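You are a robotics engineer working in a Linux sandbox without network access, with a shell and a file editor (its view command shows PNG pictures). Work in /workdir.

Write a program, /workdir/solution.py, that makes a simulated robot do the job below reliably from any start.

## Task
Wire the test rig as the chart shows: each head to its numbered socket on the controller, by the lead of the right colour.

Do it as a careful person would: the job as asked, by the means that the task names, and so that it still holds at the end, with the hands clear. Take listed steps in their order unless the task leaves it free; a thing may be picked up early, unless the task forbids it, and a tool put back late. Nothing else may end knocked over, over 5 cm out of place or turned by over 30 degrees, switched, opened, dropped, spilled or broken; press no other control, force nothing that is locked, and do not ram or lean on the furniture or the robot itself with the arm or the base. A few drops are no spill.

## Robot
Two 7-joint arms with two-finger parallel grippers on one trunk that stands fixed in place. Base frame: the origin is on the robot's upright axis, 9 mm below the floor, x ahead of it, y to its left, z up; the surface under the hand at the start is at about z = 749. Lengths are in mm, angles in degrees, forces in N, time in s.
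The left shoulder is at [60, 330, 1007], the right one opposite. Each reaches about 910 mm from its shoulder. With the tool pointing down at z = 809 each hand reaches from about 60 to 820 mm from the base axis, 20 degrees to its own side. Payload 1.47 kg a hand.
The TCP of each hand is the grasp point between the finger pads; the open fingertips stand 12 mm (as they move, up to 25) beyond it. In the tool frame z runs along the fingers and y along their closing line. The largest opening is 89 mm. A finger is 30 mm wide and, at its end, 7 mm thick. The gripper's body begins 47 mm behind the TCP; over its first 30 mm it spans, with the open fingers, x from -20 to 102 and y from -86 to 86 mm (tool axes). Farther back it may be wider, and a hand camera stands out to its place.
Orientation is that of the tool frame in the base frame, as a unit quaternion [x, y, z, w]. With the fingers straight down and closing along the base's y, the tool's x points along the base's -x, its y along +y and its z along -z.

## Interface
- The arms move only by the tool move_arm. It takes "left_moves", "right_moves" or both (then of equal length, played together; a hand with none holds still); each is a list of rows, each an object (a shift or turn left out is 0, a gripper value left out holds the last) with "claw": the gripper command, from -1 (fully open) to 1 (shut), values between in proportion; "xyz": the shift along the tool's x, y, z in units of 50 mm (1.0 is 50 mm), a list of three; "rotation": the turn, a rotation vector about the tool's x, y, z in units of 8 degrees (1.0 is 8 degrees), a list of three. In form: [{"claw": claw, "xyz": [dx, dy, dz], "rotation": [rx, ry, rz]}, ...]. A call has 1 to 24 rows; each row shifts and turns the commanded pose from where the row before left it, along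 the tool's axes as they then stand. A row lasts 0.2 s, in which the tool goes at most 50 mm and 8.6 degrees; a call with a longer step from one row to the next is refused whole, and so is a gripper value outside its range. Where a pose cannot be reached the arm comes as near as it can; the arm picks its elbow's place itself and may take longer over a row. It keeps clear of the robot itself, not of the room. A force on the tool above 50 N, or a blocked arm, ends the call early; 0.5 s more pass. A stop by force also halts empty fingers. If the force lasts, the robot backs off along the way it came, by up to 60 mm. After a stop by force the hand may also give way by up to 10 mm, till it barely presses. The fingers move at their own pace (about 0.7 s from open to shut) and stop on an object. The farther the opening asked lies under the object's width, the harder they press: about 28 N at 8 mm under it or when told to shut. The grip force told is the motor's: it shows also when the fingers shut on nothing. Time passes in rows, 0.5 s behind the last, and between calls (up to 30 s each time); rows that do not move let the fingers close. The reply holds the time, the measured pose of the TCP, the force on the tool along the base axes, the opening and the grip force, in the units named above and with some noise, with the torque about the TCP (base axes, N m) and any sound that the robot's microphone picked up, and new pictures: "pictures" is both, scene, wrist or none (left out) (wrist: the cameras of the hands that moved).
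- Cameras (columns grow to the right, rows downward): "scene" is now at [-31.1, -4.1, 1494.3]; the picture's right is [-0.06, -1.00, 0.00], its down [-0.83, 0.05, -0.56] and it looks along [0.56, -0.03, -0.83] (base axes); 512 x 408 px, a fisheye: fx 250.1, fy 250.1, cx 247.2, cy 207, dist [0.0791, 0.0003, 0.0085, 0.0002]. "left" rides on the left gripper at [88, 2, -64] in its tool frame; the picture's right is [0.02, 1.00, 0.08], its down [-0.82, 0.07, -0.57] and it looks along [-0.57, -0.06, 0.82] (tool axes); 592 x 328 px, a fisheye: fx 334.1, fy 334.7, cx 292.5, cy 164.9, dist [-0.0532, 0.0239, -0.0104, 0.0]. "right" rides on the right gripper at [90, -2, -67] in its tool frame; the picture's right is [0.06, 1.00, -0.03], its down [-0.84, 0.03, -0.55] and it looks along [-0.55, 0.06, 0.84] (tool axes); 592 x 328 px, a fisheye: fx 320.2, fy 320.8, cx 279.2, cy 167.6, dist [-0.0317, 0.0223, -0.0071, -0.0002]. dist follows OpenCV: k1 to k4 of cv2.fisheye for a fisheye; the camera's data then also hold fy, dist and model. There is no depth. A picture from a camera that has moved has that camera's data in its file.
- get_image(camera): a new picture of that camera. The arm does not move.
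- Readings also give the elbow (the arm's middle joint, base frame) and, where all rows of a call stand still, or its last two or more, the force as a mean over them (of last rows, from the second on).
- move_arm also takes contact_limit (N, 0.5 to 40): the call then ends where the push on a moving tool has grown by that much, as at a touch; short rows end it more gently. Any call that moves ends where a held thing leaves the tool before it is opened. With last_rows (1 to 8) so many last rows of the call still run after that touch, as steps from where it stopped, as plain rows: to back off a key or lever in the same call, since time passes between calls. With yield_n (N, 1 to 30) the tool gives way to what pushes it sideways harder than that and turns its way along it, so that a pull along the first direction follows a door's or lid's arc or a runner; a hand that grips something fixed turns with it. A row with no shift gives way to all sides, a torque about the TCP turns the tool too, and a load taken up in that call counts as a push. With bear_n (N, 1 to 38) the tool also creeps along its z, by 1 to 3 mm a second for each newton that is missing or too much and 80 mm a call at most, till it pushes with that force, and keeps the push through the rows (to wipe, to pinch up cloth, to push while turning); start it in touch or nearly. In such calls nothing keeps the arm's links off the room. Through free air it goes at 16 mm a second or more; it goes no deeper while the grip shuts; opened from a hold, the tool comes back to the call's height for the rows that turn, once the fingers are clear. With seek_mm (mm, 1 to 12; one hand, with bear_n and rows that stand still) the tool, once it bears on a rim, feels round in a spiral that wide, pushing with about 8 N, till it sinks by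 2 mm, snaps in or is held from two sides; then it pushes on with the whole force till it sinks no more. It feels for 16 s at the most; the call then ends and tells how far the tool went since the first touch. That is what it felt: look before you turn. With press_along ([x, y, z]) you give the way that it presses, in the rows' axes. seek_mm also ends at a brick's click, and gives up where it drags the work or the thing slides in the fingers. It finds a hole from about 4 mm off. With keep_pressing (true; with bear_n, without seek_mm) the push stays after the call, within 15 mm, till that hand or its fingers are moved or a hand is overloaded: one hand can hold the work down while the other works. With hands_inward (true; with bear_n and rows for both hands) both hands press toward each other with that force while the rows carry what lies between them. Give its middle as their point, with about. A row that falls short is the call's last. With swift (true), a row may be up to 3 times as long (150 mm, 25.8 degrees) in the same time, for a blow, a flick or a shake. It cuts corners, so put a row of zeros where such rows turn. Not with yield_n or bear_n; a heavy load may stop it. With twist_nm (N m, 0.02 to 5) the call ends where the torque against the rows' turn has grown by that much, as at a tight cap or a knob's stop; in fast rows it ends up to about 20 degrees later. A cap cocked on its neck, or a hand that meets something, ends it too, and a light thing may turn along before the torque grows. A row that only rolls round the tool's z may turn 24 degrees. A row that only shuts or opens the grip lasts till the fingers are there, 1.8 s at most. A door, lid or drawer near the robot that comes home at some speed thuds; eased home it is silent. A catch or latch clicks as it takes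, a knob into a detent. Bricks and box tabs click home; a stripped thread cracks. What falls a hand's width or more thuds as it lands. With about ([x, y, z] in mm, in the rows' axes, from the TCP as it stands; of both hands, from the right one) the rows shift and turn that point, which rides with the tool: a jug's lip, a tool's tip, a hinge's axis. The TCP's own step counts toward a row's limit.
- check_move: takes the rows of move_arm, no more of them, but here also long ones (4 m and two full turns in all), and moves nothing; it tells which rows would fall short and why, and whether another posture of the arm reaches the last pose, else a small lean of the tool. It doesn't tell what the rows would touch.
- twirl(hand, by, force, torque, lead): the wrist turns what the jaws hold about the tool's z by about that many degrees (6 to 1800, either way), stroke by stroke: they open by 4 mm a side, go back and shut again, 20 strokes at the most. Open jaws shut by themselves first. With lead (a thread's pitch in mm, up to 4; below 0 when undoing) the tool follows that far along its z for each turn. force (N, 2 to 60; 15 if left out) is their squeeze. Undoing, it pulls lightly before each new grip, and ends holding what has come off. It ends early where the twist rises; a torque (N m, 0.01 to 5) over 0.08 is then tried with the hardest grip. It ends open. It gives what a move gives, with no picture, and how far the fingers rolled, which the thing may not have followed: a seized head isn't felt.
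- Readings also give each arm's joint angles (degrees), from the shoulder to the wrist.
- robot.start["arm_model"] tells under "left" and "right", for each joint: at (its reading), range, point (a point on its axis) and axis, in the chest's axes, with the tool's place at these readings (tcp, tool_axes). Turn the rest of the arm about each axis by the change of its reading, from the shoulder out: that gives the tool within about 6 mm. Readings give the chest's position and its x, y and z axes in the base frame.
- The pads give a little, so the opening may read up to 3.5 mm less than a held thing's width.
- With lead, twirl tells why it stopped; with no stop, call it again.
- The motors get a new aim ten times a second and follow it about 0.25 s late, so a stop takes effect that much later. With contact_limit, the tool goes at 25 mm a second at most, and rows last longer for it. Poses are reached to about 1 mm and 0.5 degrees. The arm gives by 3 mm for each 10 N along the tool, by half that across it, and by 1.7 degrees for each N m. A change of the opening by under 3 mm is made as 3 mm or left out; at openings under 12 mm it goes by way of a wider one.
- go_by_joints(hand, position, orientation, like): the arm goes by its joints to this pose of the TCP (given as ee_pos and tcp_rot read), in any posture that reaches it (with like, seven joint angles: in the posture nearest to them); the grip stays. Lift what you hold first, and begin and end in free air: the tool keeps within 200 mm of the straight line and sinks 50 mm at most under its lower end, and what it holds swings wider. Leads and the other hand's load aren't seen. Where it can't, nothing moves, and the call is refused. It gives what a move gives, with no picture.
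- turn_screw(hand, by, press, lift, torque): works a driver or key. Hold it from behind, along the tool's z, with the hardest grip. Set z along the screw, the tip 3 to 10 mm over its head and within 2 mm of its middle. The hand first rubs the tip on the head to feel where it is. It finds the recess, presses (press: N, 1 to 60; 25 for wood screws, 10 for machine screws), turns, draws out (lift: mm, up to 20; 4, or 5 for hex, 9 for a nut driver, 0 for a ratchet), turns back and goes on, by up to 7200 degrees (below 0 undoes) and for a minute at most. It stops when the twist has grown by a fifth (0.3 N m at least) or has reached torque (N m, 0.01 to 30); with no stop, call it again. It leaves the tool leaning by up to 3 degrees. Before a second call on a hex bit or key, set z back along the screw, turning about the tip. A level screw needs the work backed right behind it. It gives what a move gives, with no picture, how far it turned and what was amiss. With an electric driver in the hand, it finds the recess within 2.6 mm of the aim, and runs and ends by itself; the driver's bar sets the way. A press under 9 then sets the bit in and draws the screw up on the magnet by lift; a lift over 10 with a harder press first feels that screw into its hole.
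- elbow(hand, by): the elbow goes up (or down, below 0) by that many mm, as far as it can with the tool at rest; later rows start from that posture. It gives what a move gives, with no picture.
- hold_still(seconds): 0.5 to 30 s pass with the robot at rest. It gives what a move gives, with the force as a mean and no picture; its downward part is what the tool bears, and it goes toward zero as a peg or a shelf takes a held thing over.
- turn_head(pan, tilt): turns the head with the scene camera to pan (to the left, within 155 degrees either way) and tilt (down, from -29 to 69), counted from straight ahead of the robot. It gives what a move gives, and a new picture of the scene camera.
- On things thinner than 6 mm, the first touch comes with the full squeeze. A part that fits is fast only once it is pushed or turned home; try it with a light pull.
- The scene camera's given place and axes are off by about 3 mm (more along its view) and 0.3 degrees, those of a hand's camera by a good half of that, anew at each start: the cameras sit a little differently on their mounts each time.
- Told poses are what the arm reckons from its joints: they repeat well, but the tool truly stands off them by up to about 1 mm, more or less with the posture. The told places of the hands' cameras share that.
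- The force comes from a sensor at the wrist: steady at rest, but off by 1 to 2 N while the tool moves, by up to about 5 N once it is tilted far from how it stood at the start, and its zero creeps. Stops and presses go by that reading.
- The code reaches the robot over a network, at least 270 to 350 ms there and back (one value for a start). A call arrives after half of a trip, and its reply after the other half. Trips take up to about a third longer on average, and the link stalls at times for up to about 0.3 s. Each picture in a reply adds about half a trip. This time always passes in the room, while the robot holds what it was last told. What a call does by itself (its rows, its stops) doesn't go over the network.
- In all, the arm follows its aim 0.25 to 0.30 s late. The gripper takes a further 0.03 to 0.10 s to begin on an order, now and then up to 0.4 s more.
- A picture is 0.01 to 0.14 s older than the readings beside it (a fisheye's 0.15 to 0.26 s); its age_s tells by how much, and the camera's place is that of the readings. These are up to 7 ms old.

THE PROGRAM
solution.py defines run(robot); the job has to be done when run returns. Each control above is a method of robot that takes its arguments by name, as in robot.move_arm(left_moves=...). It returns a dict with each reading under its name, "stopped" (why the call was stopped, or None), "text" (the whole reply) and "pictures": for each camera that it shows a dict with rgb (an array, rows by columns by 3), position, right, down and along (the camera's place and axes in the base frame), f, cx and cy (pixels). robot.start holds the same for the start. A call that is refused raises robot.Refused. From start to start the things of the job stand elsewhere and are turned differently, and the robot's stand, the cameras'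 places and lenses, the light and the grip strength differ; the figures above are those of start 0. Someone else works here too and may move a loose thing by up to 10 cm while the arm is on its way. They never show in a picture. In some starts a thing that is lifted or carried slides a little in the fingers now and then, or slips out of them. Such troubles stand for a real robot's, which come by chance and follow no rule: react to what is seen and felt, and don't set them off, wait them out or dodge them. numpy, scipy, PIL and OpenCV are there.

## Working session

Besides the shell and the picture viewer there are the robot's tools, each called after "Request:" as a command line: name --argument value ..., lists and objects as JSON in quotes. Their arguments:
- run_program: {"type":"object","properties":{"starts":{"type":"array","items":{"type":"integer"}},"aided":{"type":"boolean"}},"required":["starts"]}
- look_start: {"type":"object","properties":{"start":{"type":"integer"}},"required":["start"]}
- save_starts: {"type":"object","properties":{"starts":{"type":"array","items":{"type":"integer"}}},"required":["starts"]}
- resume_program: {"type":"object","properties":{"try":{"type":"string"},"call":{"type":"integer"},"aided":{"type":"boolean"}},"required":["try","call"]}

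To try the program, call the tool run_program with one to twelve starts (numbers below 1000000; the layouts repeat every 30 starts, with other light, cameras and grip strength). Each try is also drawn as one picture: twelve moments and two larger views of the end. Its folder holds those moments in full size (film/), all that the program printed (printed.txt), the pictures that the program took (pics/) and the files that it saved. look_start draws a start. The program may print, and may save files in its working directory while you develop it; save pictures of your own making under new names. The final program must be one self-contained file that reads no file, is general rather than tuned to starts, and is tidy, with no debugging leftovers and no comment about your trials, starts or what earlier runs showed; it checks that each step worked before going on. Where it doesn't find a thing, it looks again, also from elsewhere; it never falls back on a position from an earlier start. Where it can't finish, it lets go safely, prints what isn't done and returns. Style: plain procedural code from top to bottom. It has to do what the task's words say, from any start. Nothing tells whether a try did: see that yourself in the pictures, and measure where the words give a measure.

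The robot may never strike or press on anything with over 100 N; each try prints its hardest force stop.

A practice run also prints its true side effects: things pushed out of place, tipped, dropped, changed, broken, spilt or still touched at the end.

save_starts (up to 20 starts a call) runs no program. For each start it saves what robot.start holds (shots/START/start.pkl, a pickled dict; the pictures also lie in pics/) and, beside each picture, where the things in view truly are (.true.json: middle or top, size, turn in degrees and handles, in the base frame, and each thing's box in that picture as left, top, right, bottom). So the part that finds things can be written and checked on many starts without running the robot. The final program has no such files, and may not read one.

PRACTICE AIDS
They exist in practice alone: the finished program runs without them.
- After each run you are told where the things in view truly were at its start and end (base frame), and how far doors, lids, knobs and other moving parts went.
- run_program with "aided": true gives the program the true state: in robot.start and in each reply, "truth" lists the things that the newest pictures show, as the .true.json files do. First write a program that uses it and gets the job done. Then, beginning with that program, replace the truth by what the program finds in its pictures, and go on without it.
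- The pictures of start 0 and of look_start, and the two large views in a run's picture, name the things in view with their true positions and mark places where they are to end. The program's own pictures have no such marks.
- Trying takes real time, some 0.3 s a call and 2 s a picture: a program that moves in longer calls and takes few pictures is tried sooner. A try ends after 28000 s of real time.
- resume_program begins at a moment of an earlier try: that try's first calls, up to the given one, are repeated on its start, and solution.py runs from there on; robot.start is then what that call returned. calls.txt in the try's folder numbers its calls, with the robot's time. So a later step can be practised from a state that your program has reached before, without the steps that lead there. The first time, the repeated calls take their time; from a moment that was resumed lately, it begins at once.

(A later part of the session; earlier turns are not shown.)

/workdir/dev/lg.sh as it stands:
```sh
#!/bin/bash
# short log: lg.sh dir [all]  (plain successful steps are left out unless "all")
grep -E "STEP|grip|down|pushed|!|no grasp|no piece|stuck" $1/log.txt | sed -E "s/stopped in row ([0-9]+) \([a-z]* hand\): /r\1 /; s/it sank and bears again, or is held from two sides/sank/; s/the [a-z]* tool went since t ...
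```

```bash
cd /workdir && cat src/p7_handling.py
```

```text
# ---------------------------------------------------------------- taking and laying down
# A step names an end, a hand, the kind of piece that it goes for, that piece, its way to the plug,
# whether the hand stands reversed over it, and the aim: to "seat", to "shift" or to "sweep" it.

def other_hand(hand):
    return HANDS[1 - HANDS.index(hand)]


def other_end(end):
    return other_hand(end[0]), end[1]


def parked(job, hand):
    return station_point(job, -190, 400 * SIDE[hand], 340), turned_out(job, hand, 60)


def lifted(job, place, axes, height=CLEAR_HEIGHT):
    return np.array([*place[:2], max(place[2], job["origin"][2] + height)]), axes


def work_poses(job, step, piece, margin):
    """The poses with this much room for the hand in which the fingers straddle a piece, or stand behind it."""
    hand, poses = step["hand"], []
    if step["aim"] == "sweep":
        axes = turned_out(job, hand, 90, 0, -36)
        gap = 8 + 18 * abs(axis_of(piece) @ direction(job["heading"]))
        edge = np.append(piece[:2], job["origin"][2]) + gap * direction(job["heading"])
        poses.append((edge - axes @ [0, 7 * SIDE[hand], FINGERTIP], axes))
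    else:
        _, _, _, heading, rise = reverse(piece) if step["reversed"] else piece
        for roll in (0, 6, -6, 12, -12) if step["kind"] == "plug" else (0,):
            axes = tool_axes(heading, np.clip(rise, -30, 30), roll)
            poses.append((piece[:3] - GRIP_BACK * axis_of(piece) - (FINGERTIP - RADIUS[step["kind"]]) * axes[:, 2], axes))
    return [(place, axes) for place, axes in poses if hand_room(job, place, axes, finger_gap(step)) > margin]


def finger_gap(step):
    return 0.0 if step["aim"] == "sweep" else GRIP_GAP


def work_pose(job, step, piece):
    """The first of the poses for a step that the arm can reach, or None."""
    for place, axes in work_poses(job, step, piece, 2):
        if in_reach(job, step["hand"], [lifted(job, place, axes), (place - 5 * UP, axes)]):
            return place, axes
    return None


def spot_again(job, step, piece):
    """The hand's newest picture and the piece as it shows there at the height assumed for it, or None."""
    pic, colour = lead_picture(job, step["hand"]), step["end"][1]
    if step["kind"] == "plug":
        found = [item for item in find_plugs(job, pic, colour) if np.linalg.norm((item[1] - piece)[:2]) < 130
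                 and abs(wrap(item[1][3] - piece[3])) < 60]
    else:
        found = [fit_piece([pic], "cable", colour, piece, [0, 20, 0, 25, 0])]
    match, piece = max(found, key=lambda item: item[0], default=(0, None))
    note("spot", round(float(match), 2), piece)
    return (pic, piece) if match > 0.25 else None


def cross_sightings(job, step, sightings):
    """The piece that two sightings agree on; None if there is none."""
    (side_pic, _), (top_pic, piece) = sightings
    normals = [np.cross(axis_of(seen), seen[:3] - pic["position"]) for pic, seen in sightings]
    camera = top_pic["position"]
    ray = piece[:3] - camera
    axis = np.cross(*normals)
    crossed = piece_at(camera + ray * ((side_pic["position"] - camera) @ normals[0]) / (ray @ normals[0]),
                       axis * np.sign(axis @ axis_of(piece)))
    if step["kind"] == "plug":
        crossed = (crossed + fit_piece([side_pic, top_pic], "plug", step["end"][1], crossed, [3, 2, 3, 6, 10])[1]) / 2
    lying = job["origin"][2] + RADIUS[step["kind"]]
    note("crossed", crossed, "over lying", round(crossed[2] - lying, 1))
    if abs(crossed[2] - lying) < 6 and (step["kind"] == "cable" or crossed[4] > -8):
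        return piece_at(camera + ray * (lying - camera[2]) / ray[2], direction(piece[3]))
    return crossed if -6 < crossed[2] - lying < 170 and abs(crossed[4]) < 50 else None


def look_closely(job, step):
    """Look at a step's piece from aside and from just above. Gives it as it then shows, or None."""
    hand, piece, sightings = step["hand"], step["piece"], []
    for height, shifts in ((CLEAR_HEIGHT - 20, (95, -95)), (70, (0,))):
        grasp = work_pose(job, step, piece)
        if grasp is None:
            note("no grasp")
            return None
        views = [(grasp[0] + height * UP + shift * direction(piece[3] + 90), grasp[1]) for shift in shifts]
        views.sort(key=lambda view: abs(on_station(job, view[0])[0] + 170))
        view = next((view for view in views if hand_room(job, *view, GRIP_GAP) > 2 and in_reach(job, hand, [view])), None)
        if view is None:
            continue
        if not move(job, {hand: [lifted(job, *view), view]}, opening=GRIP_GAP, settle=True):
            return None
        sighting = spot_again(job, step, piece)
        if sighting is not None:
            sightings.append(sighting)
            piece = sighting[1]
    if len(sightings) == 2:
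        return cross_sightings(job, step, sightings)
    return piece if sightings else None


def touch_down(job, hand, place, axes, way):
    """Come down along a way to a pose, and on to the bench if it is just below. Gives how far short it stopped."""
    touched = not move(job, {hand: [(place - back * way, axes) for back in (40, 10)]}, stride=15, contact_limit=STRAIN)
    touched = touched or not move(job, {hand: [(place + 7 * way, axes)]}, stride=3, contact_limit=4)
    short = (place - pose(job, hand)[0]) @ way
    if touched:
        play(job, {hand: [{"xyz": (-0.6 * way @ axes / 50).tolist()}]})
    note("down", round(short, 1))
    return short


def take(job, step):
    """Shut the fingers on a step's piece. Gives where its middle then is in the tool's frame, or None."""
    hand = step["hand"]
    piece = look_closely(job, step)
    grasp = None if piece is None else work_pose(job, step, piece)
    if grasp is None: note("no grasp" if piece is not None else "no piece")
    if grasp is None or touch_down(job, hand, *grasp, grasp[1][:, 2]) > 2 * RADIUS[step["kind"]] + 2:
        return None
    set_fingers(job, hand, 0)
    place, axes = pose(job, hand)
    play(job, {hand: [{"xyz": [0, 0, -0.1]}, {}]})
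    note("grip", job["now"][hand + "_opening"], "held", (piece[:3] - place) @ axes, "angles", tool_angles(hand, axes))
    return (piece[:3] - place) @ axes * [1, 0, 1] if holds_something(job, hand) else None


def holds_something(job, hand):
    return job["now"][hand + "_opening"] > 1


def holds_plug(job, hand):
    return 11.8 < job["now"][hand + "_opening"] < 14.8


def let_go(job, hand):
    """Open the fingers a little, and rise till the hand is clear of the units."""
    set_fingers(job, hand, GRIP_GAP + 6)
    place, axes = pose(job, hand)
    clear = place - 25 * axes[:, 2]
    move(job, {hand: [(place - 4 * axes[:, 2], axes)]})
    move(job, {hand: [(clear, axes), lifted(job, clear, axes)]}, settle=True, contact_limit=STRAIN)


def withdraw(job, hand):
    """Take the wide open hand aside without pulling on a lead that is caught on it. True once it is there.

    Where something holds the hand back, it goes low over the bench, tips and turns, and tries again.
    """
    for turn, lean, roll in ((30, -25, 0), (90, 0, -35), (90, 0, 30), (150, 20, 0), (-15, 20, 0)):
        if hand_room(job, *pose(job, hand), 89) > 20:
            set_fingers(job, hand, 89)
        if move(job, {hand: [lifted(job, *pose(job, hand)), parked(job, hand)]}, contact_limit=STRAIN):
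            unwind(job, hand, *parked(job, hand))
            unwind(job, hand, *aside(hand))
            return True
        low = station_point(job, -150, 160 * SIDE[hand], 90), turned_out(job, hand, turn, lean, roll)
        move(job, {hand: [(np.append(low[0][:2], pose(job, hand)[0][2]), pose(job, hand)[1]), low]}, contact_limit=2 * STRAIN)
    return False


def sweep(job, step):
    """Reach behind a cable that hugs a unit, and brush it out to where the hand can take it."""
    hand = step["hand"]
    behind = work_pose(job, step, step["piece"])
    if behind is None:
        return
    place, axes = behind
    if not move(job, {hand: [lifted(job, place, axes, CLEAR_HEIGHT + 20), (place + 100 * UP, axes)]}, opening=0, settle=True):
        return
    if touch_down(job, hand, place, axes, -UP) < 10:
        out = pose(job, hand)[0] - (115 + on_station(job, step["piece"][:3])[0]) * direction(job["heading"])
        move(job, {hand: [(out, axes)]}, contact_limit=STRAIN)
    move(job, {hand: [(pose(job, hand)[0] + 10 * UP, axes)]})


def overhung(job, end, places):
    """Whether these places lie where an end's cable will hang once it is seated."""
    local = on_station(job, places)
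    depth, across, socket = local[..., 0], local[..., 1] * SIDE[end[0]], abs(on_station(job, socket_of(job, end))[1])
    return (depth > -175) & (across > socket - 200) & (across < min(socket + 160, 360))


def free_spot(job, end):
    """A place on the bench for a plug to lie, clear of the other leads and within its lead's length."""
    hand, colour = end
    grid = top_grid(station_point(job, -180, 280 * SIDE[hand], RADIUS["plug"]), job["heading"], 320, 120, 5.0)
    gaps = KDTree(other_leads(job, colour)[:, :2]).query(grid[..., :2])[0]
    score = np.minimum(ndimage.minimum_filter(gaps, (1, 11)), 40)
    score -= 0.08 * np.linalg.norm(grid - station_point(job, -210, 300 * SIDE[hand], 0), axis=2)
    covered = [overhung(job, (hand, other), grid) for other in COLOURS if other != colour]
    score -= 30 * ndimage.uniform_filter(ndimage.maximum_filter(np.any(covered, axis=0), 9).astype(float), 9)
    far_end = other_end(end)
    if far_end in job["seated"]:
        score -= np.maximum(np.linalg.norm(grid - socket_of(job, far_end), axis=2) - 550, 0)
    elif far_end in job["plugs"]:
        score -= 0.1 * np.maximum(np.linalg.norm(grid - job["plugs"][far_end][:3], axis=2) - 600, 0)
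    return grid[peak(score)]


def lay_down(job, hand):
    """Set what the hand holds on the bench below it, or as near to there as the units allow."""
    place, axes = pose(job, hand)
    low = np.append(place[:2], job["origin"][2] + FINGERTIP + 5)
    shifts = -np.outer(np.arange(0, 200, 10), direction(job["heading"]))
    shift = next((shift for shift in shifts if hand_room(job, low + shift, axes, GRIP_GAP) > 15), shifts[-1])
    if holds_something(job, hand):
        move(job, {hand: [(place + shift, axes), (low + shift + 15 * UP, axes)]}, contact_limit=STRAIN)
    if holds_something(job, hand):
        move(job, {hand: [(np.append(pose(job, hand)[0][:2], low[2]), axes)]}, contact_limit=4)


def within_lead(job, step, place):
    """The nearest place to this one to which a held piece can go without pulling at a seated far end."""
    far_end = other_end(step["end"])
    if far_end not in job["seated"]:
        return place
    anchor = socket_of(job, far_end) - 70 * direction(job["heading"])
    slack = max(LEAD_LENGTH - step["length"] - 85, 100)
    reach = np.sqrt(max(slack ** 2 - (place - anchor)[2] ** 2, 100 ** 2))
    offset = (place - anchor) * [1, 1, 0]
    return place - offset * max(1 - reach / np.linalg.norm(offset), 0)


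def lift_lead(job, step, height):
    """Raise the held lead. If it is snagged, try again from nearer to its plug and from farther off."""
    hand = step["hand"]
    place, axes = pose(job, hand)
    for shift in (0, 110, -110):
        low = place + 15 * UP
        if shift:
            low = within_lead(job, step, low + shift * direction(step["piece"][3]))
        path = [(low, axes), lifted(job, low, axes, height)]
        if not shift or hand_room(job, low, axes, GRIP_GAP) > 10 and in_reach(job, hand, path):
            if move(job, {hand: path}, contact_limit=STRAIN) or not holds_something(job, hand):
                return holds_something(job, hand)
            move(job, {hand: [(place + 15 * UP, axes)]}, stride=10)
    return False


def path_to_spot(job, step, start, share):
    """The way, or this share of it, that lays the plug near a held piece at a free spot and points it outward."""
    end, hand, piece = step["end"], step["hand"], step["piece"]
    place, axes = pose(job, hand)
    straight = step["length"] * direction(piece[3])
    trails = np.array([straight, (job["plugs"][end] - piece)[:3] * [1, 1, 0] if end in job["plugs"] else straight])
    pointing = piece_at(place, direction(piece[3]) + trails.sum(axis=0))[3]
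    turn = turn_of(job, hand, tool_angles(hand, axes)[0])
    swing = share * (np.clip(turn + SIDE[hand] * wrap(job["heading"] + 90 * SIDE[end[0]] - pointing), -10, 190) - turn)
    trails = Rotation.from_euler("z", swing * SIDE[hand], degrees=True).apply(trails)
    depth, across, _ = on_station(job, start + share * (free_spot(job, end) - 0.9 * trails.mean(axis=0) - start))
    frontmost = -240 + 0.25 * step["length"] - min(np.min(trails @ direction(job["heading"])), 25)
    down = station_point(job, min(max(depth, frontmost), -120), across, 0)
    over = np.append((down + 0.4 * trails.mean(axis=0))[:2], place[2])
    return over, down, turned_out(job, hand, turn + swing)


def path_to_middle(job, step, start, share):
    """The way, or this share of it, that drags a far-off plug off the units or off the bench's edge."""
    end, piece = step["end"], step["piece"]
    place, axes = pose(job, step["hand"])
    plug = job["plugs"][end][:3] if end in job["plugs"] else piece[:3] + 0.6 * step["length"] * direction(piece[3])
    plug_depth, plug_across, _ = on_station(job, plug)
    depths = (-210 - 60 * share, -210) if plug_depth > -190 else (-150 + 40 * share, -150)
    across = on_station(job, start)[1] + share * SIDE[end[0]] * np.clip(-plug_across * SIDE[end[0]], 30, 200)
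    out, down = (station_point(job, depth, across, 0) for depth in depths)
    rise = np.sqrt(np.clip((step["length"] + 90) ** 2 - np.linalg.norm(out - plug) ** 2, 0, 240 ** 2))
    return np.append(out[:2], max(start[2] + rise, place[2])), down, axes


def shift_lead(job, step):
    """Carry the held lead to where its plug is easier to take, and lay it down."""
    hand, near = step["hand"], step["length"] < 160
    start = pose(job, hand)[0]
    if lift_lead(job, step, CLEAR_HEIGHT if near or step["end"] not in job["plugs"] else 90):
        for share in (1, 0.7, 0.4, 0):
            over, down, axes = (path_to_spot if near else path_to_middle)(job, step, start, share)
            path = [(within_lead(job, step, place), axes) for place in (over, down + (FINGERTIP + 25) * UP)]
            if in_reach(job, hand, path):
                move(job, {hand: [((pose(job, hand)[0] + path[0][0]) / 2, pose(job, hand)[1])] + path}, contact_limit=STRAIN)
                break
    lay_down(job, hand)


# ---------------------------------------------------------------- plugging in

def looks_seated(job, pic, end):
    home = seated_plug(job, end)
    match, plug = fit_piece([pic], "plug", end[1], home, [8, 3, 0, 12, 0])
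    miss = (plug - home)[:3] @ station_axes(job).T
    if match > 0.1: note("seated?", end, round(float(match), 2), miss[:2], round(plug[3] - home[3]))
    return (match > 0.2 and -3.2 < miss[0] < 5 and abs(miss[1]) < 4 and abs(plug[3] - home[3]) < 15
            and in_sight(job, pic, boot_and_middle(home)).all())


def press(job, hand, tip, force, lean=0.0):
    """Push a pin at its unit, giving way to the sides and leaning about its tip. Gives how far the hand went."""
    place, axes = pose(job, hand)
    ahead = direction(job["rows"][hand]["heading"])
    play(job, {hand: [{"xyz": (ahead @ axes / 1000).tolist(), "rotation": [0, -lean / 80, 0]}] * 10},
         bear_n=force, yield_n=1.5, press_along=(ahead @ axes).tolist(), about=tip.tolist())
    return (pose(job, hand)[0] - place) @ ahead


def snapped(job):
    return "snap" in job["now"]["text"]


def blocked(job):
    return "blocked" in (job["now"]["stopped"] or "")


def push_home(job, hand, tip, doubtful):
    """Push the held plug harder and rock it, but not if its pin is doubtful and doesn't sink. True once it snaps in."""
    log = []
    for force, lean in ((6, 0), (14, 0), (20, 0), (26, 0), (29, 0), (29, 5), (29, 5), (29, 5),
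                        (32, -6), (32, -6), (32, -6), (35, 4), (38, 4)):
        travel = press(job, hand, tip, force, lean)
        log.append(round(float(travel), 1))
        if snapped(job) or blocked(job) or not holds_plug(job, hand) or (doubtful and force == 14 and travel < 1.0):
            break
    note("pushed", force, "snap", snapped(job), log, "lean", round(tool_angles(hand, pose(job, hand)[1])[1], 1))
    return snapped(job)


def sight_socket(job, end, front):
    """Where the socket shows from a pose in front of it, or else from beside that; None if the hand is stopped."""
    hand, socket = end[0], socket_of(job, end)
    heading = job["rows"][hand]["heading"]
    for offset in (np.zeros(3), 30 * UP - 32 * SIDE[hand] * direction(heading + 90)):
        if not move(job, {hand: [(front[0] + offset * UP, front[1]), (front[0] + offset, front[1])]}, stride=12, pictures="wrist"):
            return None
        hole = find_hole(wrist_picture(job, hand), socket, heading, 6, surround=5)
        note("front", "hole", None if hole is None else hole - socket, offset[2], job["now"][hand + "_joint angles"])
        if offset.any() and not move(job, {hand: [(front[0] + offset * UP, front[1]), front]}, stride=12):
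            return None
        if hole is not None:
            return hole
    return socket


def plug_in(job, end, held):
    """Carry a held plug to its socket and push it home. If that fails, the hand backs off with it."""
    hand = end[0]
    heading = job["rows"][hand]["heading"]
    socket, ahead, tip = socket_of(job, end), direction(heading), held - [PIN, 0, 0]

    def before(gap):
        return socket - gap * ahead - axes @ tip, axes

    for roll in (0, 10, -10, 20, -20, 30, -30):
        axes = tool_axes(heading, 1.5, roll)
        path = [lifted(job, *pose(job, hand)), lifted(job, *before(60)), (before(14)[0] + 25 * UP, axes), before(14)]
        if in_reach(job, hand, path + [before(-30)]):
            break
    else:
        return False
    for part in (path[:2], path[2:]):
        if not move(job, {hand: part}, contact_limit=STRAIN) or wrist_flipped(job, hand):
            return False
    socket = sight_socket(job, end, before(14))
    if socket is None:
        return False
    for feel_round in (False, True):
        if not (holds_plug(job, hand) and move(job, {hand: [before(3)]}, stride=6, settle=True)):
            break
        if feel_round:
            play(job, {hand: [{}] * 4}, bear_n=9, seek_mm=7, press_along=(ahead @ axes).tolist(), about=tip.tolist())
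        home = snapped(job) or push_home(job, hand, tip, doubtful=not feel_round)
        note("home" if home else "stuck", (pose(job, hand)[0] - before(COLLAR - PIN)[0]) @ station_axes(job).T)
        press(job, hand, tip, 1)
        if home:
            return True
        move(job, {hand: [(pose(job, hand)[0] - 12 * ahead, pose(job, hand)[1]), before(12)]}, stride=6, settle=True)
    move(job, {hand: [before(25), lifted(job, *before(25))]}, contact_limit=STRAIN)
    return False
```

```bash
cd /workdir && cat src/p8_main.py dev/hooks.py dev/ed.py
```

```text
# ---------------------------------------------------------------- the job

def open_ends(job):
    return sorted(set(job["sockets"]) - job["seated"])


def holds_on(job, end):
    """The kind, piece and way to the plug of each hold by which an end can be moved. The pieces point to the plug."""
    plugs, far_end = job["plugs"], other_end(end)
    start = plugs.get(end, plugs.get(far_end, seated_plug(job, far_end)))
    holds = [("plug", plugs[end], 0.0)] if end in plugs else []
    for piece, way in cable_pieces(job["cables"][end[1]], boot_and_middle(start)[0]):
        if way > 25 and not (far_end in job["seated"] and np.linalg.norm(piece[:3] - socket_of(job, far_end)) < 150):
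            holds.append(("cable", reverse(piece), way + 20) if end in plugs else ("cable", piece, max(LEAD_LENGTH - 30 - way, 60)))
    return holds


def possible_steps(job, end):
    """The ways to get hold of an end for which a hand has room, each with its trouble."""
    steps, others = [], other_leads(job, end[1])
    for kind, piece, length in holds_on(job, end):
        depth, across, height = on_station(job, piece[:3])
        for hand in HANDS if across * SIDE[end[0]] < -100 else end[:1]:
            trouble = length / 350 + 1.5 * crowding(others, piece) + abs(piece[4]) / 100 + 0.8 * (hand != end[0])
            turn = turn_of(job, hand, piece[3])
            ways = [("seat", False, 0.0, kind == "plug" and hand == end[0] and -25 < turn < 190),
                    ("shift", False, 0.0, -25 < turn < 190),
                    ("shift", True, 0.3, not 10 < turn < 160),
                    ("sweep", False, 0.7, kind == "cable" and depth > -80 and height < 12 and abs(turn % 180 - 90) < 40)]
            for aim, backward, extra, fits in ways:
                step = {"end": end, "hand": hand, "kind": kind, "piece": piece, "length": length, "reversed": backward, "aim": aim}
                if fits and work_poses(job, step, piece, 6):
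                    steps.append((trouble + extra, step))
    return steps


def next_step(job):
    """The most pressing step that is within reach, or None.

    The heads are wired before the controller. A plug is seated only once its cable won't hang over
    work still to be done, so plugs that are awkward or in the way are shifted first.
    """
    ends, plugs, ranked = open_ends(job), job["plugs"], []
    due = [end for end in ends if end[0] == ends[0][0]]
    steps = {end: possible_steps(job, end) for end in ends}
    awkward = {end for end in ends if end not in plugs
               or end in due and not any(step["aim"] == "seat" for _, step in steps[end])}
    for end in ends:
        pressing = end in awkward or any(overhung(job, other, plugs[end][:3]) for other in due if other != end)
        ready = not awkward and not any(overhung(job, end, plug[:3]) for other, plug in plugs.items() if other != end)
        for trouble, step in steps[end]:
            if step["aim"] == "seat":
                wait = 4.0 if end not in due else 3.0 if not ready else 0.2 if pressing else 1.8
            else:
                wait = -1.0 if end not in plugs else 0.0 if end in awkward else 0.4 if pressing else 2.2 if end in due and ready and step["kind"] == "cable" else 5.0
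            tries = [np.linalg.norm(step["piece"][:3] - place) < 30 for place in job["tried"][end, step["kind"]]]
            ranked.append((trouble + wait + 0.3 * len(tries) + sum(tries), step))
    ranked.sort(key=lambda item: item[0])
    note("plugs", {e[0][0] + e[1][0]: np.r_[on_station(job, p[:3])[:2], wrap(p[3])].astype(int).tolist() for e, p in job["plugs"].items()}, {s["end"][0][0] + s["end"][1][0] + s["kind"][0] + s["aim"][1]: round(float(c), 1) for c, s in ranked[::-1] if c < 3})
    for _, step in ranked[:60]:
        if work_pose(job, step, step["piece"]) is not None:
            job["tried"][step["end"], step["kind"]].append(step["piece"][:3])
            return step
    return None


def do_step(job, step):
    """Carry a step out. A plug that doesn't go home is laid down to be taken anew. False if in doubt."""
    end, hand, sure = step["end"], step["hand"], True
    note("STEP", end, step["kind"], step["aim"] + "R" * step["reversed"] + "X" * (hand != end[0]), on_station(job, step["piece"][:3]).round(), step["piece"][3:].round(), round(step["length"]), "crowd", round(crowding(other_leads(job, end[1]), step["piece"]), 2))
    if not move(job, {other_hand(hand): [parked(job, other_hand(hand))]}):
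        return False
    held = sweep(job, step) if step["aim"] == "sweep" else take(job, step)
    if held is None:
        let_go(job, hand)
    elif step["aim"] == "seat" and holds_plug(job, hand) and held[2] < FINGERTIP - 2 and plug_in(job, end, held):
        let_go(job, hand)
        job["seated"].add(end)
        sure = looks_seated(job, lead_picture(job, hand), end)
    else:
        if holds_something(job, hand):
            shift_lead(job, step)
        let_go(job, hand)
    return sure


def check_sockets(job):
    """Look over both rows, and count as seated just what shows so."""
    job["seated"] = set()
    for index in (1, 3, 0, 4, 2):
        move(job, {hand: [(socket_place(row, index) - 30 * direction(row["heading"]) + 140 * UP,
                           turned_out(job, hand, 10, 10))] for hand, row in job["rows"].items()},
             opening=0, pictures="wrist")
        pics = {hand: lead_picture(job, hand) for hand in HANDS}
        job["seated"] |= {end for end in open_ends(job) if looks_seated(job, pics[end[0]], end)}
        if not open_ends(job):
            break


def wire(job):
    """Seat one end after the other, with a new look at the bench each time."""
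    idle = 0
    while open_ends(job) and job["surveys"] < MOST_STEPS and idle < 4:
        if not survey_leads(job):
            step, hands = None, HANDS
        elif 1 in job["unseen"].values():
            continue
        else:
            step = next_step(job)
            hands = [step["hand"]] if step else []
        idle = 0 if step else idle + 1
        sure = step is not None and do_step(job, step)
        if not all([withdraw(job, hand) for hand in hands]):
            print("A hand is caught and can't be drawn away.")
            return
        if not sure or not open_ends(job):
            check_sockets(job)
    move(job, {hand: [parked(job, hand)] for hand in HANDS})


def run(robot):
    job = {"robot": robot, "now": robot.start, "camera shift": {hand: np.zeros(3) for hand in HANDS},
           "bench colour": {}, "seated": set(), "surveys": 0, "tried": defaultdict(list), "unseen": defaultdict(int)}
    prepare(job)
    unit_pics = survey_units(job)
    job["sockets"] = unit_pics and find_wiring(job, unit_pics)
    if job["sockets"] is None:
        print("Nothing is wired:", "the chart can't be read." if unit_pics else "the sockets can't be found.")
        return
    note(job["rows"], job["origin"], job["sockets"])
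    wire(job)
    note("END", open_ends(job), "steps", job["surveys"])
    for hand, colour in open_ends(job):
        print(f"Not done: the {colour} lead is not plugged into {UNITS[hand]['name']}.")




# ---- development hooks
import pickle, sys
np.set_printoptions(precision=1, suppress=True, linewidth=250, legacy="1.25")
_n = [0]; _J = [None]; _LOG = open("log.txt", "w")
def note(*a):
    print("%6.1f" % (_J[0]["now"]["time"] if _J[0] else 0), *a, file=_LOG, flush=True)
_wp = wrist_picture
def wrist_picture(job, hand):
    _J[0] = job
    truth = job["now"].get("truth")
    if hand not in (job["now"].get("pictures") or {}):
        r = job["robot"].get_image(camera=hand); truth = r.get("truth")
        job["now"] = dict(job["now"], pictures=r["pictures"])
    pic = _wp(job, hand)
    _n[0] += 1
    k = 1
    while sys._getframe(k).f_code.co_name.startswith(("<", "lead_picture")): k += 1
    who = sys._getframe(k).f_code.co_name
    pic["id"] = _n[0]; pic["truth"] = truth
    pickle.dump({"pic": pic, "hand": hand, "job": {k: v for k, v in job.items() if k not in ("robot", "now", "scene", "cables")}, "time": job["now"]["time"]}, open("w%03d_%s_%s.pkl" % (_n[0], hand, who), "wb"))
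    if not who.startswith(("survey", "prepare")):
        p, R = pic["tool"]; c = [t for t in truth or [] if "plug" in t["name"]]
        t = min(c, key=lambda t: np.linalg.norm(t["centre"] - p)) if c else None
        note("  pic", _n[0], who, *([t["name"], t["centre"], "tilt", t.get("tilt"), "in tool", (t["centre"] - p) @ R] if t else []))
    elif who == "survey_leads" and _n[0] and hand == "right": note("  pic", _n[0], who)
    return pic
_play = play
def play(job, rows, **options):
    ok = _play(job, rows, **options)
    r = job["now"]
    out = [l for l in r["text"].split("\n") if not l.startswith(("left", "right", "chest", "head pan", "time", "picture", "truth", "stops so far", "hardest")) and l.strip()]
    out = [l.split(";")[0][:150] for l in out]
    if out and not (options.get("contact_limit") == 4 and len(out) == 1 and "as much as was asked" in out[0]): note("    !", sys._getframe(2).f_code.co_name, out)
    return ok
MOST_STEPS = 30
import re
def sub(f,a,b):
    s=open(f).read(); assert s.count(a)==1,(f,a,s.count(a)); open(f,'w').write(s.replace(a,b))
def fn(f,name,new):
    s=open(f).read()
    m=re.search(r'^def %s\(.*?(?=^def |^# ---|\Z)'%name,s,re.S|re.M); assert m,name
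    open(f,'w').write(s[:m.start()]+(new.strip('\n')+'\n\n\n' if new.strip() else '')+s[m.end():])
import glob
P1,P2,P3,P4,P5,P6,P7,P8=sorted(glob.glob('/workdir/src/p*.py'))
```

```bash
cd /workdir && cat src/p4_chart.py src/p5_room.py src/p6_leads.py
```

```text
# ---------------------------------------------------------------- the chart

def colour_of(rgb, paper):
    """The lead colour whose hue is nearest to that of a printed band."""
    samples = {"blue": (45, 85, 190), "red": (200, 45, 45), "green": (45, 145, 70),
               "yellow": (240, 195, 40), "white": (240, 240, 240)}
    return min(COLOURS, key=lambda colour: np.std(np.log((240 * rgb / paper + 25) / np.add(samples[colour], 25))))


def text_match(job, hand, pics, index, line):
    """How much the text over a socket looks like the text in a line of the chart."""
    row, unit = job["rows"][hand], UNITS[hand]
    rise, width, height = np.multiply(unit["text"], row["pitch"] / unit["pitch"])
    offset, zoom = unit["column"]
    step = 1.0 / zoom
    grid = face_grid(socket_place(row, index) + rise * UP, row["heading"], width, height, step)
    labels = [ndimage.gaussian_filter(colours_at(pic, grid).mean(axis=2), 1.2) * SIDE[hand] for pic in pics]
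    entry = line + offset * direction(job["heading"] - 90)
    matches = []
    for scale in np.arange(0.88, 1.13, 0.02):
        grid = face_grid(entry, job["heading"], (width * zoom + 24) * scale, (height * zoom + 20) * scale, scale)
        printed = colours_at(job["scene"], grid).mean(axis=2)
        matches.append([cv2.matchTemplate(printed, label, cv2.TM_CCOEFF_NORMED).max() for label in labels])
    return np.median(np.max(matches, axis=0))


def read_chart(job, unit_pics):
    """The socket index for each hand and colour, from the scene picture; None if it isn't clear."""
    grid = face_grid(station_point(job, WALL, 0, 420), job["heading"], 640, 200, 2.0)
    rgb = colours_at(job["scene"], grid)
    title = correlate(np.log((rgb[..., 2] + 8) / (rgb[..., 0] + 8)), np.pad(np.ones((17, 209)), ((8, 8), (10, 10))))
    if title.max() < 0.4:
        return None
    lines = [grid[peak(title)] - 44.4 * (i + 1) * UP for i in range(5)]
    colours = []
    for line in lines:
        strip = colours_at(job["scene"], face_grid(line + 25 * direction(job["heading"] - 90), job["heading"], 380, 24, 2.0))
        band, paper = np.concatenate([strip[:, 44:52], strip[:, 139:147]]), strip[:, -12:]
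        colours.append(colour_of(np.median(band, axis=(0, 1)), np.median(paper, axis=(0, 1))))
    sockets = {}
    for hand in HANDS:
        matches = np.array([[text_match(job, hand, unit_pics[hand], index, line) for index in range(5)] for line in lines])
        pairs = linear_sum_assignment(-matches)
        if matches[pairs].min() < 0.5:
            return None
        sockets.update({(hand, colours[line]): int(index) for line, index in zip(*pairs)})
    return sockets if len(sockets) == 10 else None


def find_wiring(job, unit_pics):
    """Read the chart, looking anew and from other sides while it isn't clear. None if it stays so."""
    for pan, tilt in HEAD_VIEWS[1:] + ((3, 25), (0, 30)):
        sockets = read_chart(job, unit_pics)
        if sockets is not None:
            return sockets
        stand_aside(job)
        scene_picture(job, pan, tilt)
    return read_chart(job, unit_pics)


# ---------------------------------------------------------------- what is in the way

def fixed_boxes(job):
    """The wall and the units, as low and high corners in the station's terms."""
    boxes = [([WALL - 3, -2000, -50], [WALL + 300, 2000, 480])]
    for hand in HANDS:
        depth, across, height = on_station(job, job["rows"][hand]["centre"])
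        half, top = (unit_size(job["rows"], hand, name) for name in ("half", "top"))
        boxes.append(([depth - 1, across - half, -50], [WALL, across + half, height + top]))
        boxes.append(([depth - 1, across - 158, -50], [WALL, across + 158, 5]))
    return boxes


def seated_boxes(job):
    places = [on_station(job, socket_of(job, end)) for end in job["seated"]]
    return [(place + [-42, -7, -7], place + [0, 7, 7]) for place in places]


def socket_of(job, end):
    """An end of a lead is named by the hand that serves it and by its colour."""
    return socket_place(job["rows"][end[0]], job["sockets"][end])


def clearance(job, points, boxes):
    local = on_station(job, points)
    return np.min([np.linalg.norm(local - np.clip(local, low, high), axis=-1) for low, high in boxes], axis=0)


def hand_outline(opening):
    """Points on the fingers, linkage, body, wrist and camera, in the tool's frame."""
    tip = opening / 2
    slices = [(25, -15, 15, tip + 7), (8, -15, 15, tip + 13), (-8, -15, 15, tip + 15), (-22, -15, 15, tip + 28),
              (-36, -15, 15, 52), (-48, -20, 37, 62), (-62, -20, 37, 62), (-77, -37, 37, 56),
              (-110, -40, 40, 56), (-150, -58, 58, 58), (-270, -58, 58, 58), (-48, 68, 112, 20), (-100, 68, 112, 20)]
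    return np.array([(x, y, z) for z, back, front, half in slices
                     for x in np.linspace(back, front, 4) for y in np.linspace(-half, half, 8)])


def hand_room(job, place, axes, opening):
    """The least gap between a hand at this pose, or on its way down to it, and all that is fixed."""
    points = place + hand_outline(opening) @ axes.T + np.arange(0, 100, 12)[:, None, None] * UP
    return clearance(job, points, fixed_boxes(job) + seated_boxes(job)).min()


def bench_grid(job, height, step):
    return top_grid(station_point(job, (WALL + FRONT) / 2, 0, height), job["heading"], 2 * ROOM + 80, WALL - FRONT, step)


def in_sight(job, pic, points):
    """Which points lie in the picture, hidden neither by a unit nor by the camera's own hand."""
    place, axes = pic["tool"]
    camera, rays = (pic["position"] - place) @ axes, (points - pic["position"]) @ axes
    seen = in_frame(pic, project(pic, points), 3)
    for x in (17.0, -17.0):
        crossing = camera + rays * (x - camera[0]) / np.minimum(rays[..., :1], -1e-6)
        seen &= (crossing[..., 2] > 27) | (np.abs(crossing[..., 1]) > pic["opening"] / 2 + 11 + (27 - crossing[..., 2]) * 0.8)
    rise = pic["position"] - points
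    for height in (0, 6, 40, 80, 105, 130):
        seen &= clearance(job, points + rise * height / np.maximum(rise[..., 2:], 130), fixed_boxes(job)) > 1.5
    return seen


# ---------------------------------------------------------------- seeing the leads
# A plug or a piece of cable is given as x, y, z of its middle and the heading and rise of its axis.

# Points on each kind of piece: along the axis, radius, and degrees round from the camera's side.
PIECE_POINTS = {
    "plug": {"body": [(s, 6.8, a) for s in (-13.5, -9, -3, 3, 8) for a in (-48, 0, 48)],
             "beside": [(s, r, a) for s, r in ((-18, 7), (-12, 9), (-3, 9), (6, 9), (19, 5.5)) for a in (-90, 90)],
             "boot": [(s, 3.5, a) for s in (-22.5, -20, -17.5) for a in (-35, 0, 35)],
             "tail": [(s, 2.5, 0) for s in (-27, -30)],
             "collar": [(12, 5.5, a) for a in (-48, 0, 48)]},
    "cable": {"body": [(s, 2.5, a) for s in range(-18, 19, 6) for a in (-50, 0, 50)],
              "beside": [(s, r, a) for s in range(-18, 19, 6) for r in (3.8, 6) for a in (-90, 90)]},
}


def ramp(values, low, high):
    return np.clip((values - low) / (high - low), 0, 1)


def lead_picture(job, hand):
    """A hand's picture, with maps of how much each pixel looks like each lead colour, or black."""
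    pic = wrist_picture(job, hand)
    grid = bench_grid(job, 0, 6.0)
    seen = in_sight(job, pic, grid)
    if seen.sum() > 100:
        job["bench colour"][hand] = np.log(np.median(colours_at(pic, grid)[seen], axis=0) + 8)
    bench = job["bench colour"][hand]
    logs = np.log(ndimage.gaussian_filter(pic["rgb"].astype(np.float32), (0.6, 0.6, 0)) + 8)
    r, g, b = np.moveaxis(logs, 2, 0)
    most, least = logs.max(axis=2), logs.min(axis=2)
    pic["maps"] = {"blue": ramp(np.exp(logs - bench) @ [-0.5, -0.5, 1.0], 0.14, 0.36),
                   "red": ramp(r - g - 0.3 * np.maximum(g - b, 0), 0.2, 0.6) * ramp(r - b, -0.15, 0.25),
                   "green": (ramp(g - b - 0.7 * (bench[1] - bench[2]), 0.14, 0.42)
                             * ramp(g - r - 0.5 * (bench[1] - bench[0]), 0.08, 0.3)),
                   "yellow": ramp(np.minimum(r, g) - b - np.abs(r - g), 0.1, 0.5),
                   "white": ramp(least - bench[1], 0.1, 0.5) * ramp(most - least, 0.5, 0.3),
                   "black": ramp(most - bench.max(), -0.5, -1.2)}
    return pic


def axis_of(piece):
    heading, rise = np.radians(piece[..., 3]), np.radians(piece[..., 4])
    return np.stack([np.cos(heading) * np.cos(rise), np.sin(heading) * np.cos(rise), np.sin(rise)], axis=-1)


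def piece_at(centre, axis):
    return np.array([*centre, *np.degrees([np.arctan2(axis[1], axis[0]), np.arctan2(axis[2], np.hypot(*axis[:2]))])])


def reverse(piece):
    return piece_at(piece[:3], -axis_of(piece))


def boot_and_middle(plug):
    return plug[:3] + np.outer([-20, -2], axis_of(plug))


def piece_match(pic, kind, colour, pieces):
    """From 0 to 1: how well the picture bears out each of these pieces."""
    centres, axes = pieces[:, None, :3], axis_of(pieces)[:, None]
    sides = np.cross(axes, pic["position"] - centres)
    sides /= np.linalg.norm(sides, axis=2, keepdims=True)
    share = {}
    for part, spots in PIECE_POINTS[kind].items():
        along, radius, angle = np.array(spots, float).T[..., None]
        outward = np.cos(np.radians(angle)) * np.cross(sides, axes) + np.sin(np.radians(angle)) * sides
        pixels = project(pic, centres + along * axes + radius * outward)
        share[part] = resample(pic["maps"]["black" if part == "boot" else colour], pixels).mean(axis=1)
        if part == "boot":
            covered = np.max([resample(pic["maps"][other], pixels) for other in COLOURS if other != colour], axis=0)
            share[part] = np.minimum(share[part] + 0.4 * covered.mean(axis=1), 1)
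    match = share["body"] ** 2 * (1 - share["beside"]) ** 1.5
    if kind == "plug":
        match *= (0.15 + 0.85 * share["boot"]) * (0.8 + 0.2 * share["tail"])
        match *= 1 - (0.1 if colour == "white" else 0.4) * share["collar"]
    return match


def fit_piece(pics, kind, colour, piece, reach):
    """The best match within reach (along, across, up, heading, rise) of a first guess, and that piece."""
    offsets = np.random.default_rng(0).uniform(-1, 1, (500, 5)) * reach
    offsets[:, :3] = offsets[:, :3] @ [axis_of(piece), direction(piece[3] + 90), UP]
    offsets[0] = 0
    for shrink in 0.6 ** np.arange(6):
        pieces = piece + offsets * shrink
        matches = np.prod([piece_match(pic, kind, colour, pieces) for pic in pics], axis=0) ** (1 / len(pics))
        piece = pieces[np.argsort(matches)[-1 if shrink > 0.5 else -8:]].mean(axis=0)
    return matches.max(), piece


def find_plugs(job, pic, colour):
    """The plugs of a colour that show in a picture, as (match, plug) and as if they lay on the bench."""
    grid = bench_grid(job, RADIUS["plug"], 1.5)
    thick = ndimage.gaussian_filter(resample(pic["maps"][colour], project(pic, grid)), 3.0)
    spots = grid[(thick > 0.42) & (thick == ndimage.maximum_filter(thick, 7)) & (thick < 0.995)]
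    found = []
    for spot in spots[in_sight(job, pic, spots)]:
        plugs = np.array([[*(spot + shift * direction(heading)), heading, 0]
                          for heading in range(0, 360, 10) for shift in (-3, 0, 3, 6, 9)])
        matches = piece_match(pic, "plug", colour, plugs)
        if matches.max() > 0.1:
            match, plug = fit_piece([pic], "plug", colour, plugs[np.argmax(matches)], [4, 4, 0, 15, 0])
            seated = [project(pic, boot_and_middle(seated_plug(job, end))) for end in job["seated"] if end[1] == colour]
            gaps = [np.linalg.norm(project(pic, boot_and_middle(plug)) - pixels, axis=1).min() for pixels in seated]
            if match > 0.2 and min(gaps, default=np.inf) > 12 and in_sight(job, pic, boot_and_middle(plug)).all():
                found.append((match, plug))
    return found


def seated_plug(job, end):
    heading = job["rows"][end[0]]["heading"]
    return np.array([*(socket_of(job, end) - COLLAR * direction(heading)), heading, 0])


def loose_plugs(job, pics):
    """The plug for each end that isn't seated, as far as the pictures together bear one out."""
    plugs = {}
    for colour in COLOURS:
        hands = [hand for hand in HANDS if (hand, colour) not in job["seated"]]
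        finds = [find_plugs(job, pic, colour) for pic in pics if hands]
        ranked = []
        for match, plug in sum(finds, []):
            support = sum(max([m for m, other in found if np.linalg.norm((plug - other)[:3]) < 18], default=0) for found in finds)
            ranked += [(support + match, plug)] * int(support > 0.4)
        distinct = []
        for _, plug in sorted(ranked, key=lambda item: -item[0]):
            if len(distinct) < len(hands) and all(np.linalg.norm((plug - other)[:3]) > 90 for other in distinct):
                distinct.append(plug)
        if len(distinct) == 1 and len(hands) == 2 and on_station(job, distinct[0][:3])[1] < 0:
            hands = ["right"]
        plugs.update({(hand, colour): plug for hand, plug in zip(hands, sorted(distinct, key=lambda plug: -plug[1]))})
    return plugs


def cable_points(job, pics, colour):
    """Points along a cable, each at the least height at which the other pictures bear it out."""
    grid = bench_grid(job, RADIUS["cable"], 1.5)
    heights = np.arange(0.0, 170.0, 2.0)
    points = [np.empty((0, 3))]
    for pic in pics:
        thick = ndimage.gaussian_filter(resample(pic["maps"][colour], project(pic, grid)), 1.7)
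        spots = grid[(thick > 0.35) & (thick < 0.97) & (thick >= ndimage.rank_filter(thick, -3, 3))]
        spots = spots[in_sight(job, pic, spots)][::2, None]
        if len(spots) == 0:
            continue
        rays = spots + (pic["position"] - spots) * heights[:, None] / (pic["position"] - spots)[..., 2:]
        support = np.zeros(rays.shape[:2]) - heights / 300
        for other in pics:
            if other is not pic:
                support += in_sight(job, other, rays) * (2 * resample(other["maps"][colour], project(other, rays)) - 0.9)
        points.append(rays[np.arange(len(rays)), support.argmax(axis=1)][support.max(axis=1) > 0.3])
    return np.concatenate(points)


def cable_pieces(points, start):
    """Short, fairly straight and level pieces of a cable that point away from a start, with their way from there."""
    nodes = np.vstack([start, points[np.unique(np.round(points / 8), axis=0, return_index=True)[1]]])
    gaps = distance_matrix(nodes, nodes)
    ways = dijkstra(gaps + 0.7 * np.maximum(gaps - 30, 0), indices=0)
    pieces = []
    for node, way, neighbours in zip(nodes, ways, gaps < 30):
        near = points[np.linalg.norm(points - node, axis=1) < 20]
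        if len(near) >= 12:
            _, spread, axes = np.linalg.svd((near - near.mean(axis=0)) / len(near) ** 0.5, full_matrices=False)
            outward = ((nodes[neighbours] - node) @ axes[0]) @ (ways[neighbours] - way)
            if spread[0] > 9 and spread[1] < 3.5 and abs(axes[0, 2]) < 0.6:
                pieces.append((piece_at(near.mean(axis=0), np.copysign(1, outward) * axes[0]), way))
    return pieces


def survey_leads(job):
    """Find the loose plugs and the cables, from places that shift each time. False if a hand was stopped."""
    job["surveys"] += 1
    shift = (0, 45, -35)[job["surveys"] % 3]
    pics = []
    for depth, across, height, turn, lean in ((-110, 190 + shift, 260, 8, -15), (-240, 230 - shift, 330, 12, -6),
                                              (-150 + shift, 230 + shift, 350, 80, 0)):
        views = {hand: [(station_point(job, depth, across * SIDE[hand], height), turned_out(job, hand, turn, lean))]
                 for hand in HANDS}
        if not move(job, views, opening=0, pictures="wrist"):
            return False
        pics += [lead_picture(job, hand) for hand in HANDS]
    job["plugs"] = loose_plugs(job, pics)
    job["cables"] = {colour: cable_points(job, pics, colour) for colour in COLOURS}
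    for end in job["sockets"]:
        job["unseen"][end] = 0 if end in job["plugs"] or end in job["seated"] else job["unseen"][end] + 1
    return True


def other_leads(job, colour):
    """Points, a few mm apart, on the cables and loose plugs of all other colours."""
    points = [points for other, points in job["cables"].items() if other != colour]
    points += [top_grid(plug[:3], plug[3], 8, 48, 4.0).reshape(-1, 3) for end, plug in job["plugs"].items() if end[1] != colour]
    points = np.concatenate(points)
    return points[np.unique(np.round(points / [4, 4, 20]), axis=0, return_index=True)[1]]


def crowding(others, piece):
    """How much of the other leads is where the fingers come down on a piece: about 1 for one cable."""
    local = (others - piece[:3] + GRIP_BACK * axis_of(piece)) @ tool_axes(piece[3])
    gaps = np.linalg.norm(np.maximum(np.abs(local[:, :2]) - [15, GRIP_GAP / 2 + 7], 0), axis=1)
    return min(np.sum(np.exp(-(gaps / 5) ** 2) * (local[:, 2] < 12)) / 15, 1.5)
```

```bash
cd /workdir; cat dev/l2.sh; cat dev/sh.py; ls dev; ls runs | tail -15
```

```text
bash dev/lg.sh runs/$1 all | sed -E 's/ crowd 0.0[0-9]*//; s/ crowd / c/; s/ \| down [-0-9.]+ \| grip/ g/; s/ snap True \[[^]]*\]//; s/ shift/ sh/; s/^ *([0-9]+)\.[0-9]/\1/; s/ cable/ c/; s/ plug/ p/; s/\] \[/ /; s/ 7 ([-0-9]+) 0\] 0/ h\1]/; s/ \| pushed/ ok/; s/ g1[23]\.[0-9]//' | cut -c1-170
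import sys; sys.path.insert(0,'/workdir/dev')
from lib import *
# sh.py [zoom] run:id,id ...
a=sys.argv[1:];z=float(a.pop(0));ims=[]
for x in a:
    run,ids=x.split(':')
    for i in ids.split(','):
        f=glob.glob('/workdir/runs/%s/w%03d_*.pkl'%(run,int(i)))[0];d=load(f)
        im=cv2.resize((255*(d['pic']['rgb'][...,::-1]/255.)**.65).astype(np.uint8),None,fx=z,fy=z,interpolation=cv2.INTER_AREA)
        cv2.putText(im,'%s %s %.0f'%(run[9:],f.split('/')[-1][:-4],d['time']),(2,12),0,.4,(0,255,255));ims.append(im)
tile(ims,max(1,int(1300/ims[0].shape[1])))
base.py
ed.py
exp1.py
exp2.py
exp3.py
exp4.py
exp5.py
exp6.py
exp7.py
exp8.py
exp9.py
hooks.py
ik.py
l2.sh
lg.sh
lib.py
mont.py
names.py
sh.py
tcloud.py
tdet.py
tfalse.py
tpair.py
tpair2.py
tplan.py
trow.py
tshift.py
viz.py
018_start5
018_start6
018_start8
019_start1
019_start10
019_start11
019_start12
019_start16
019_start18
019_start20
019_start3
019_start4
019_start5
019_start7
019_start9
```

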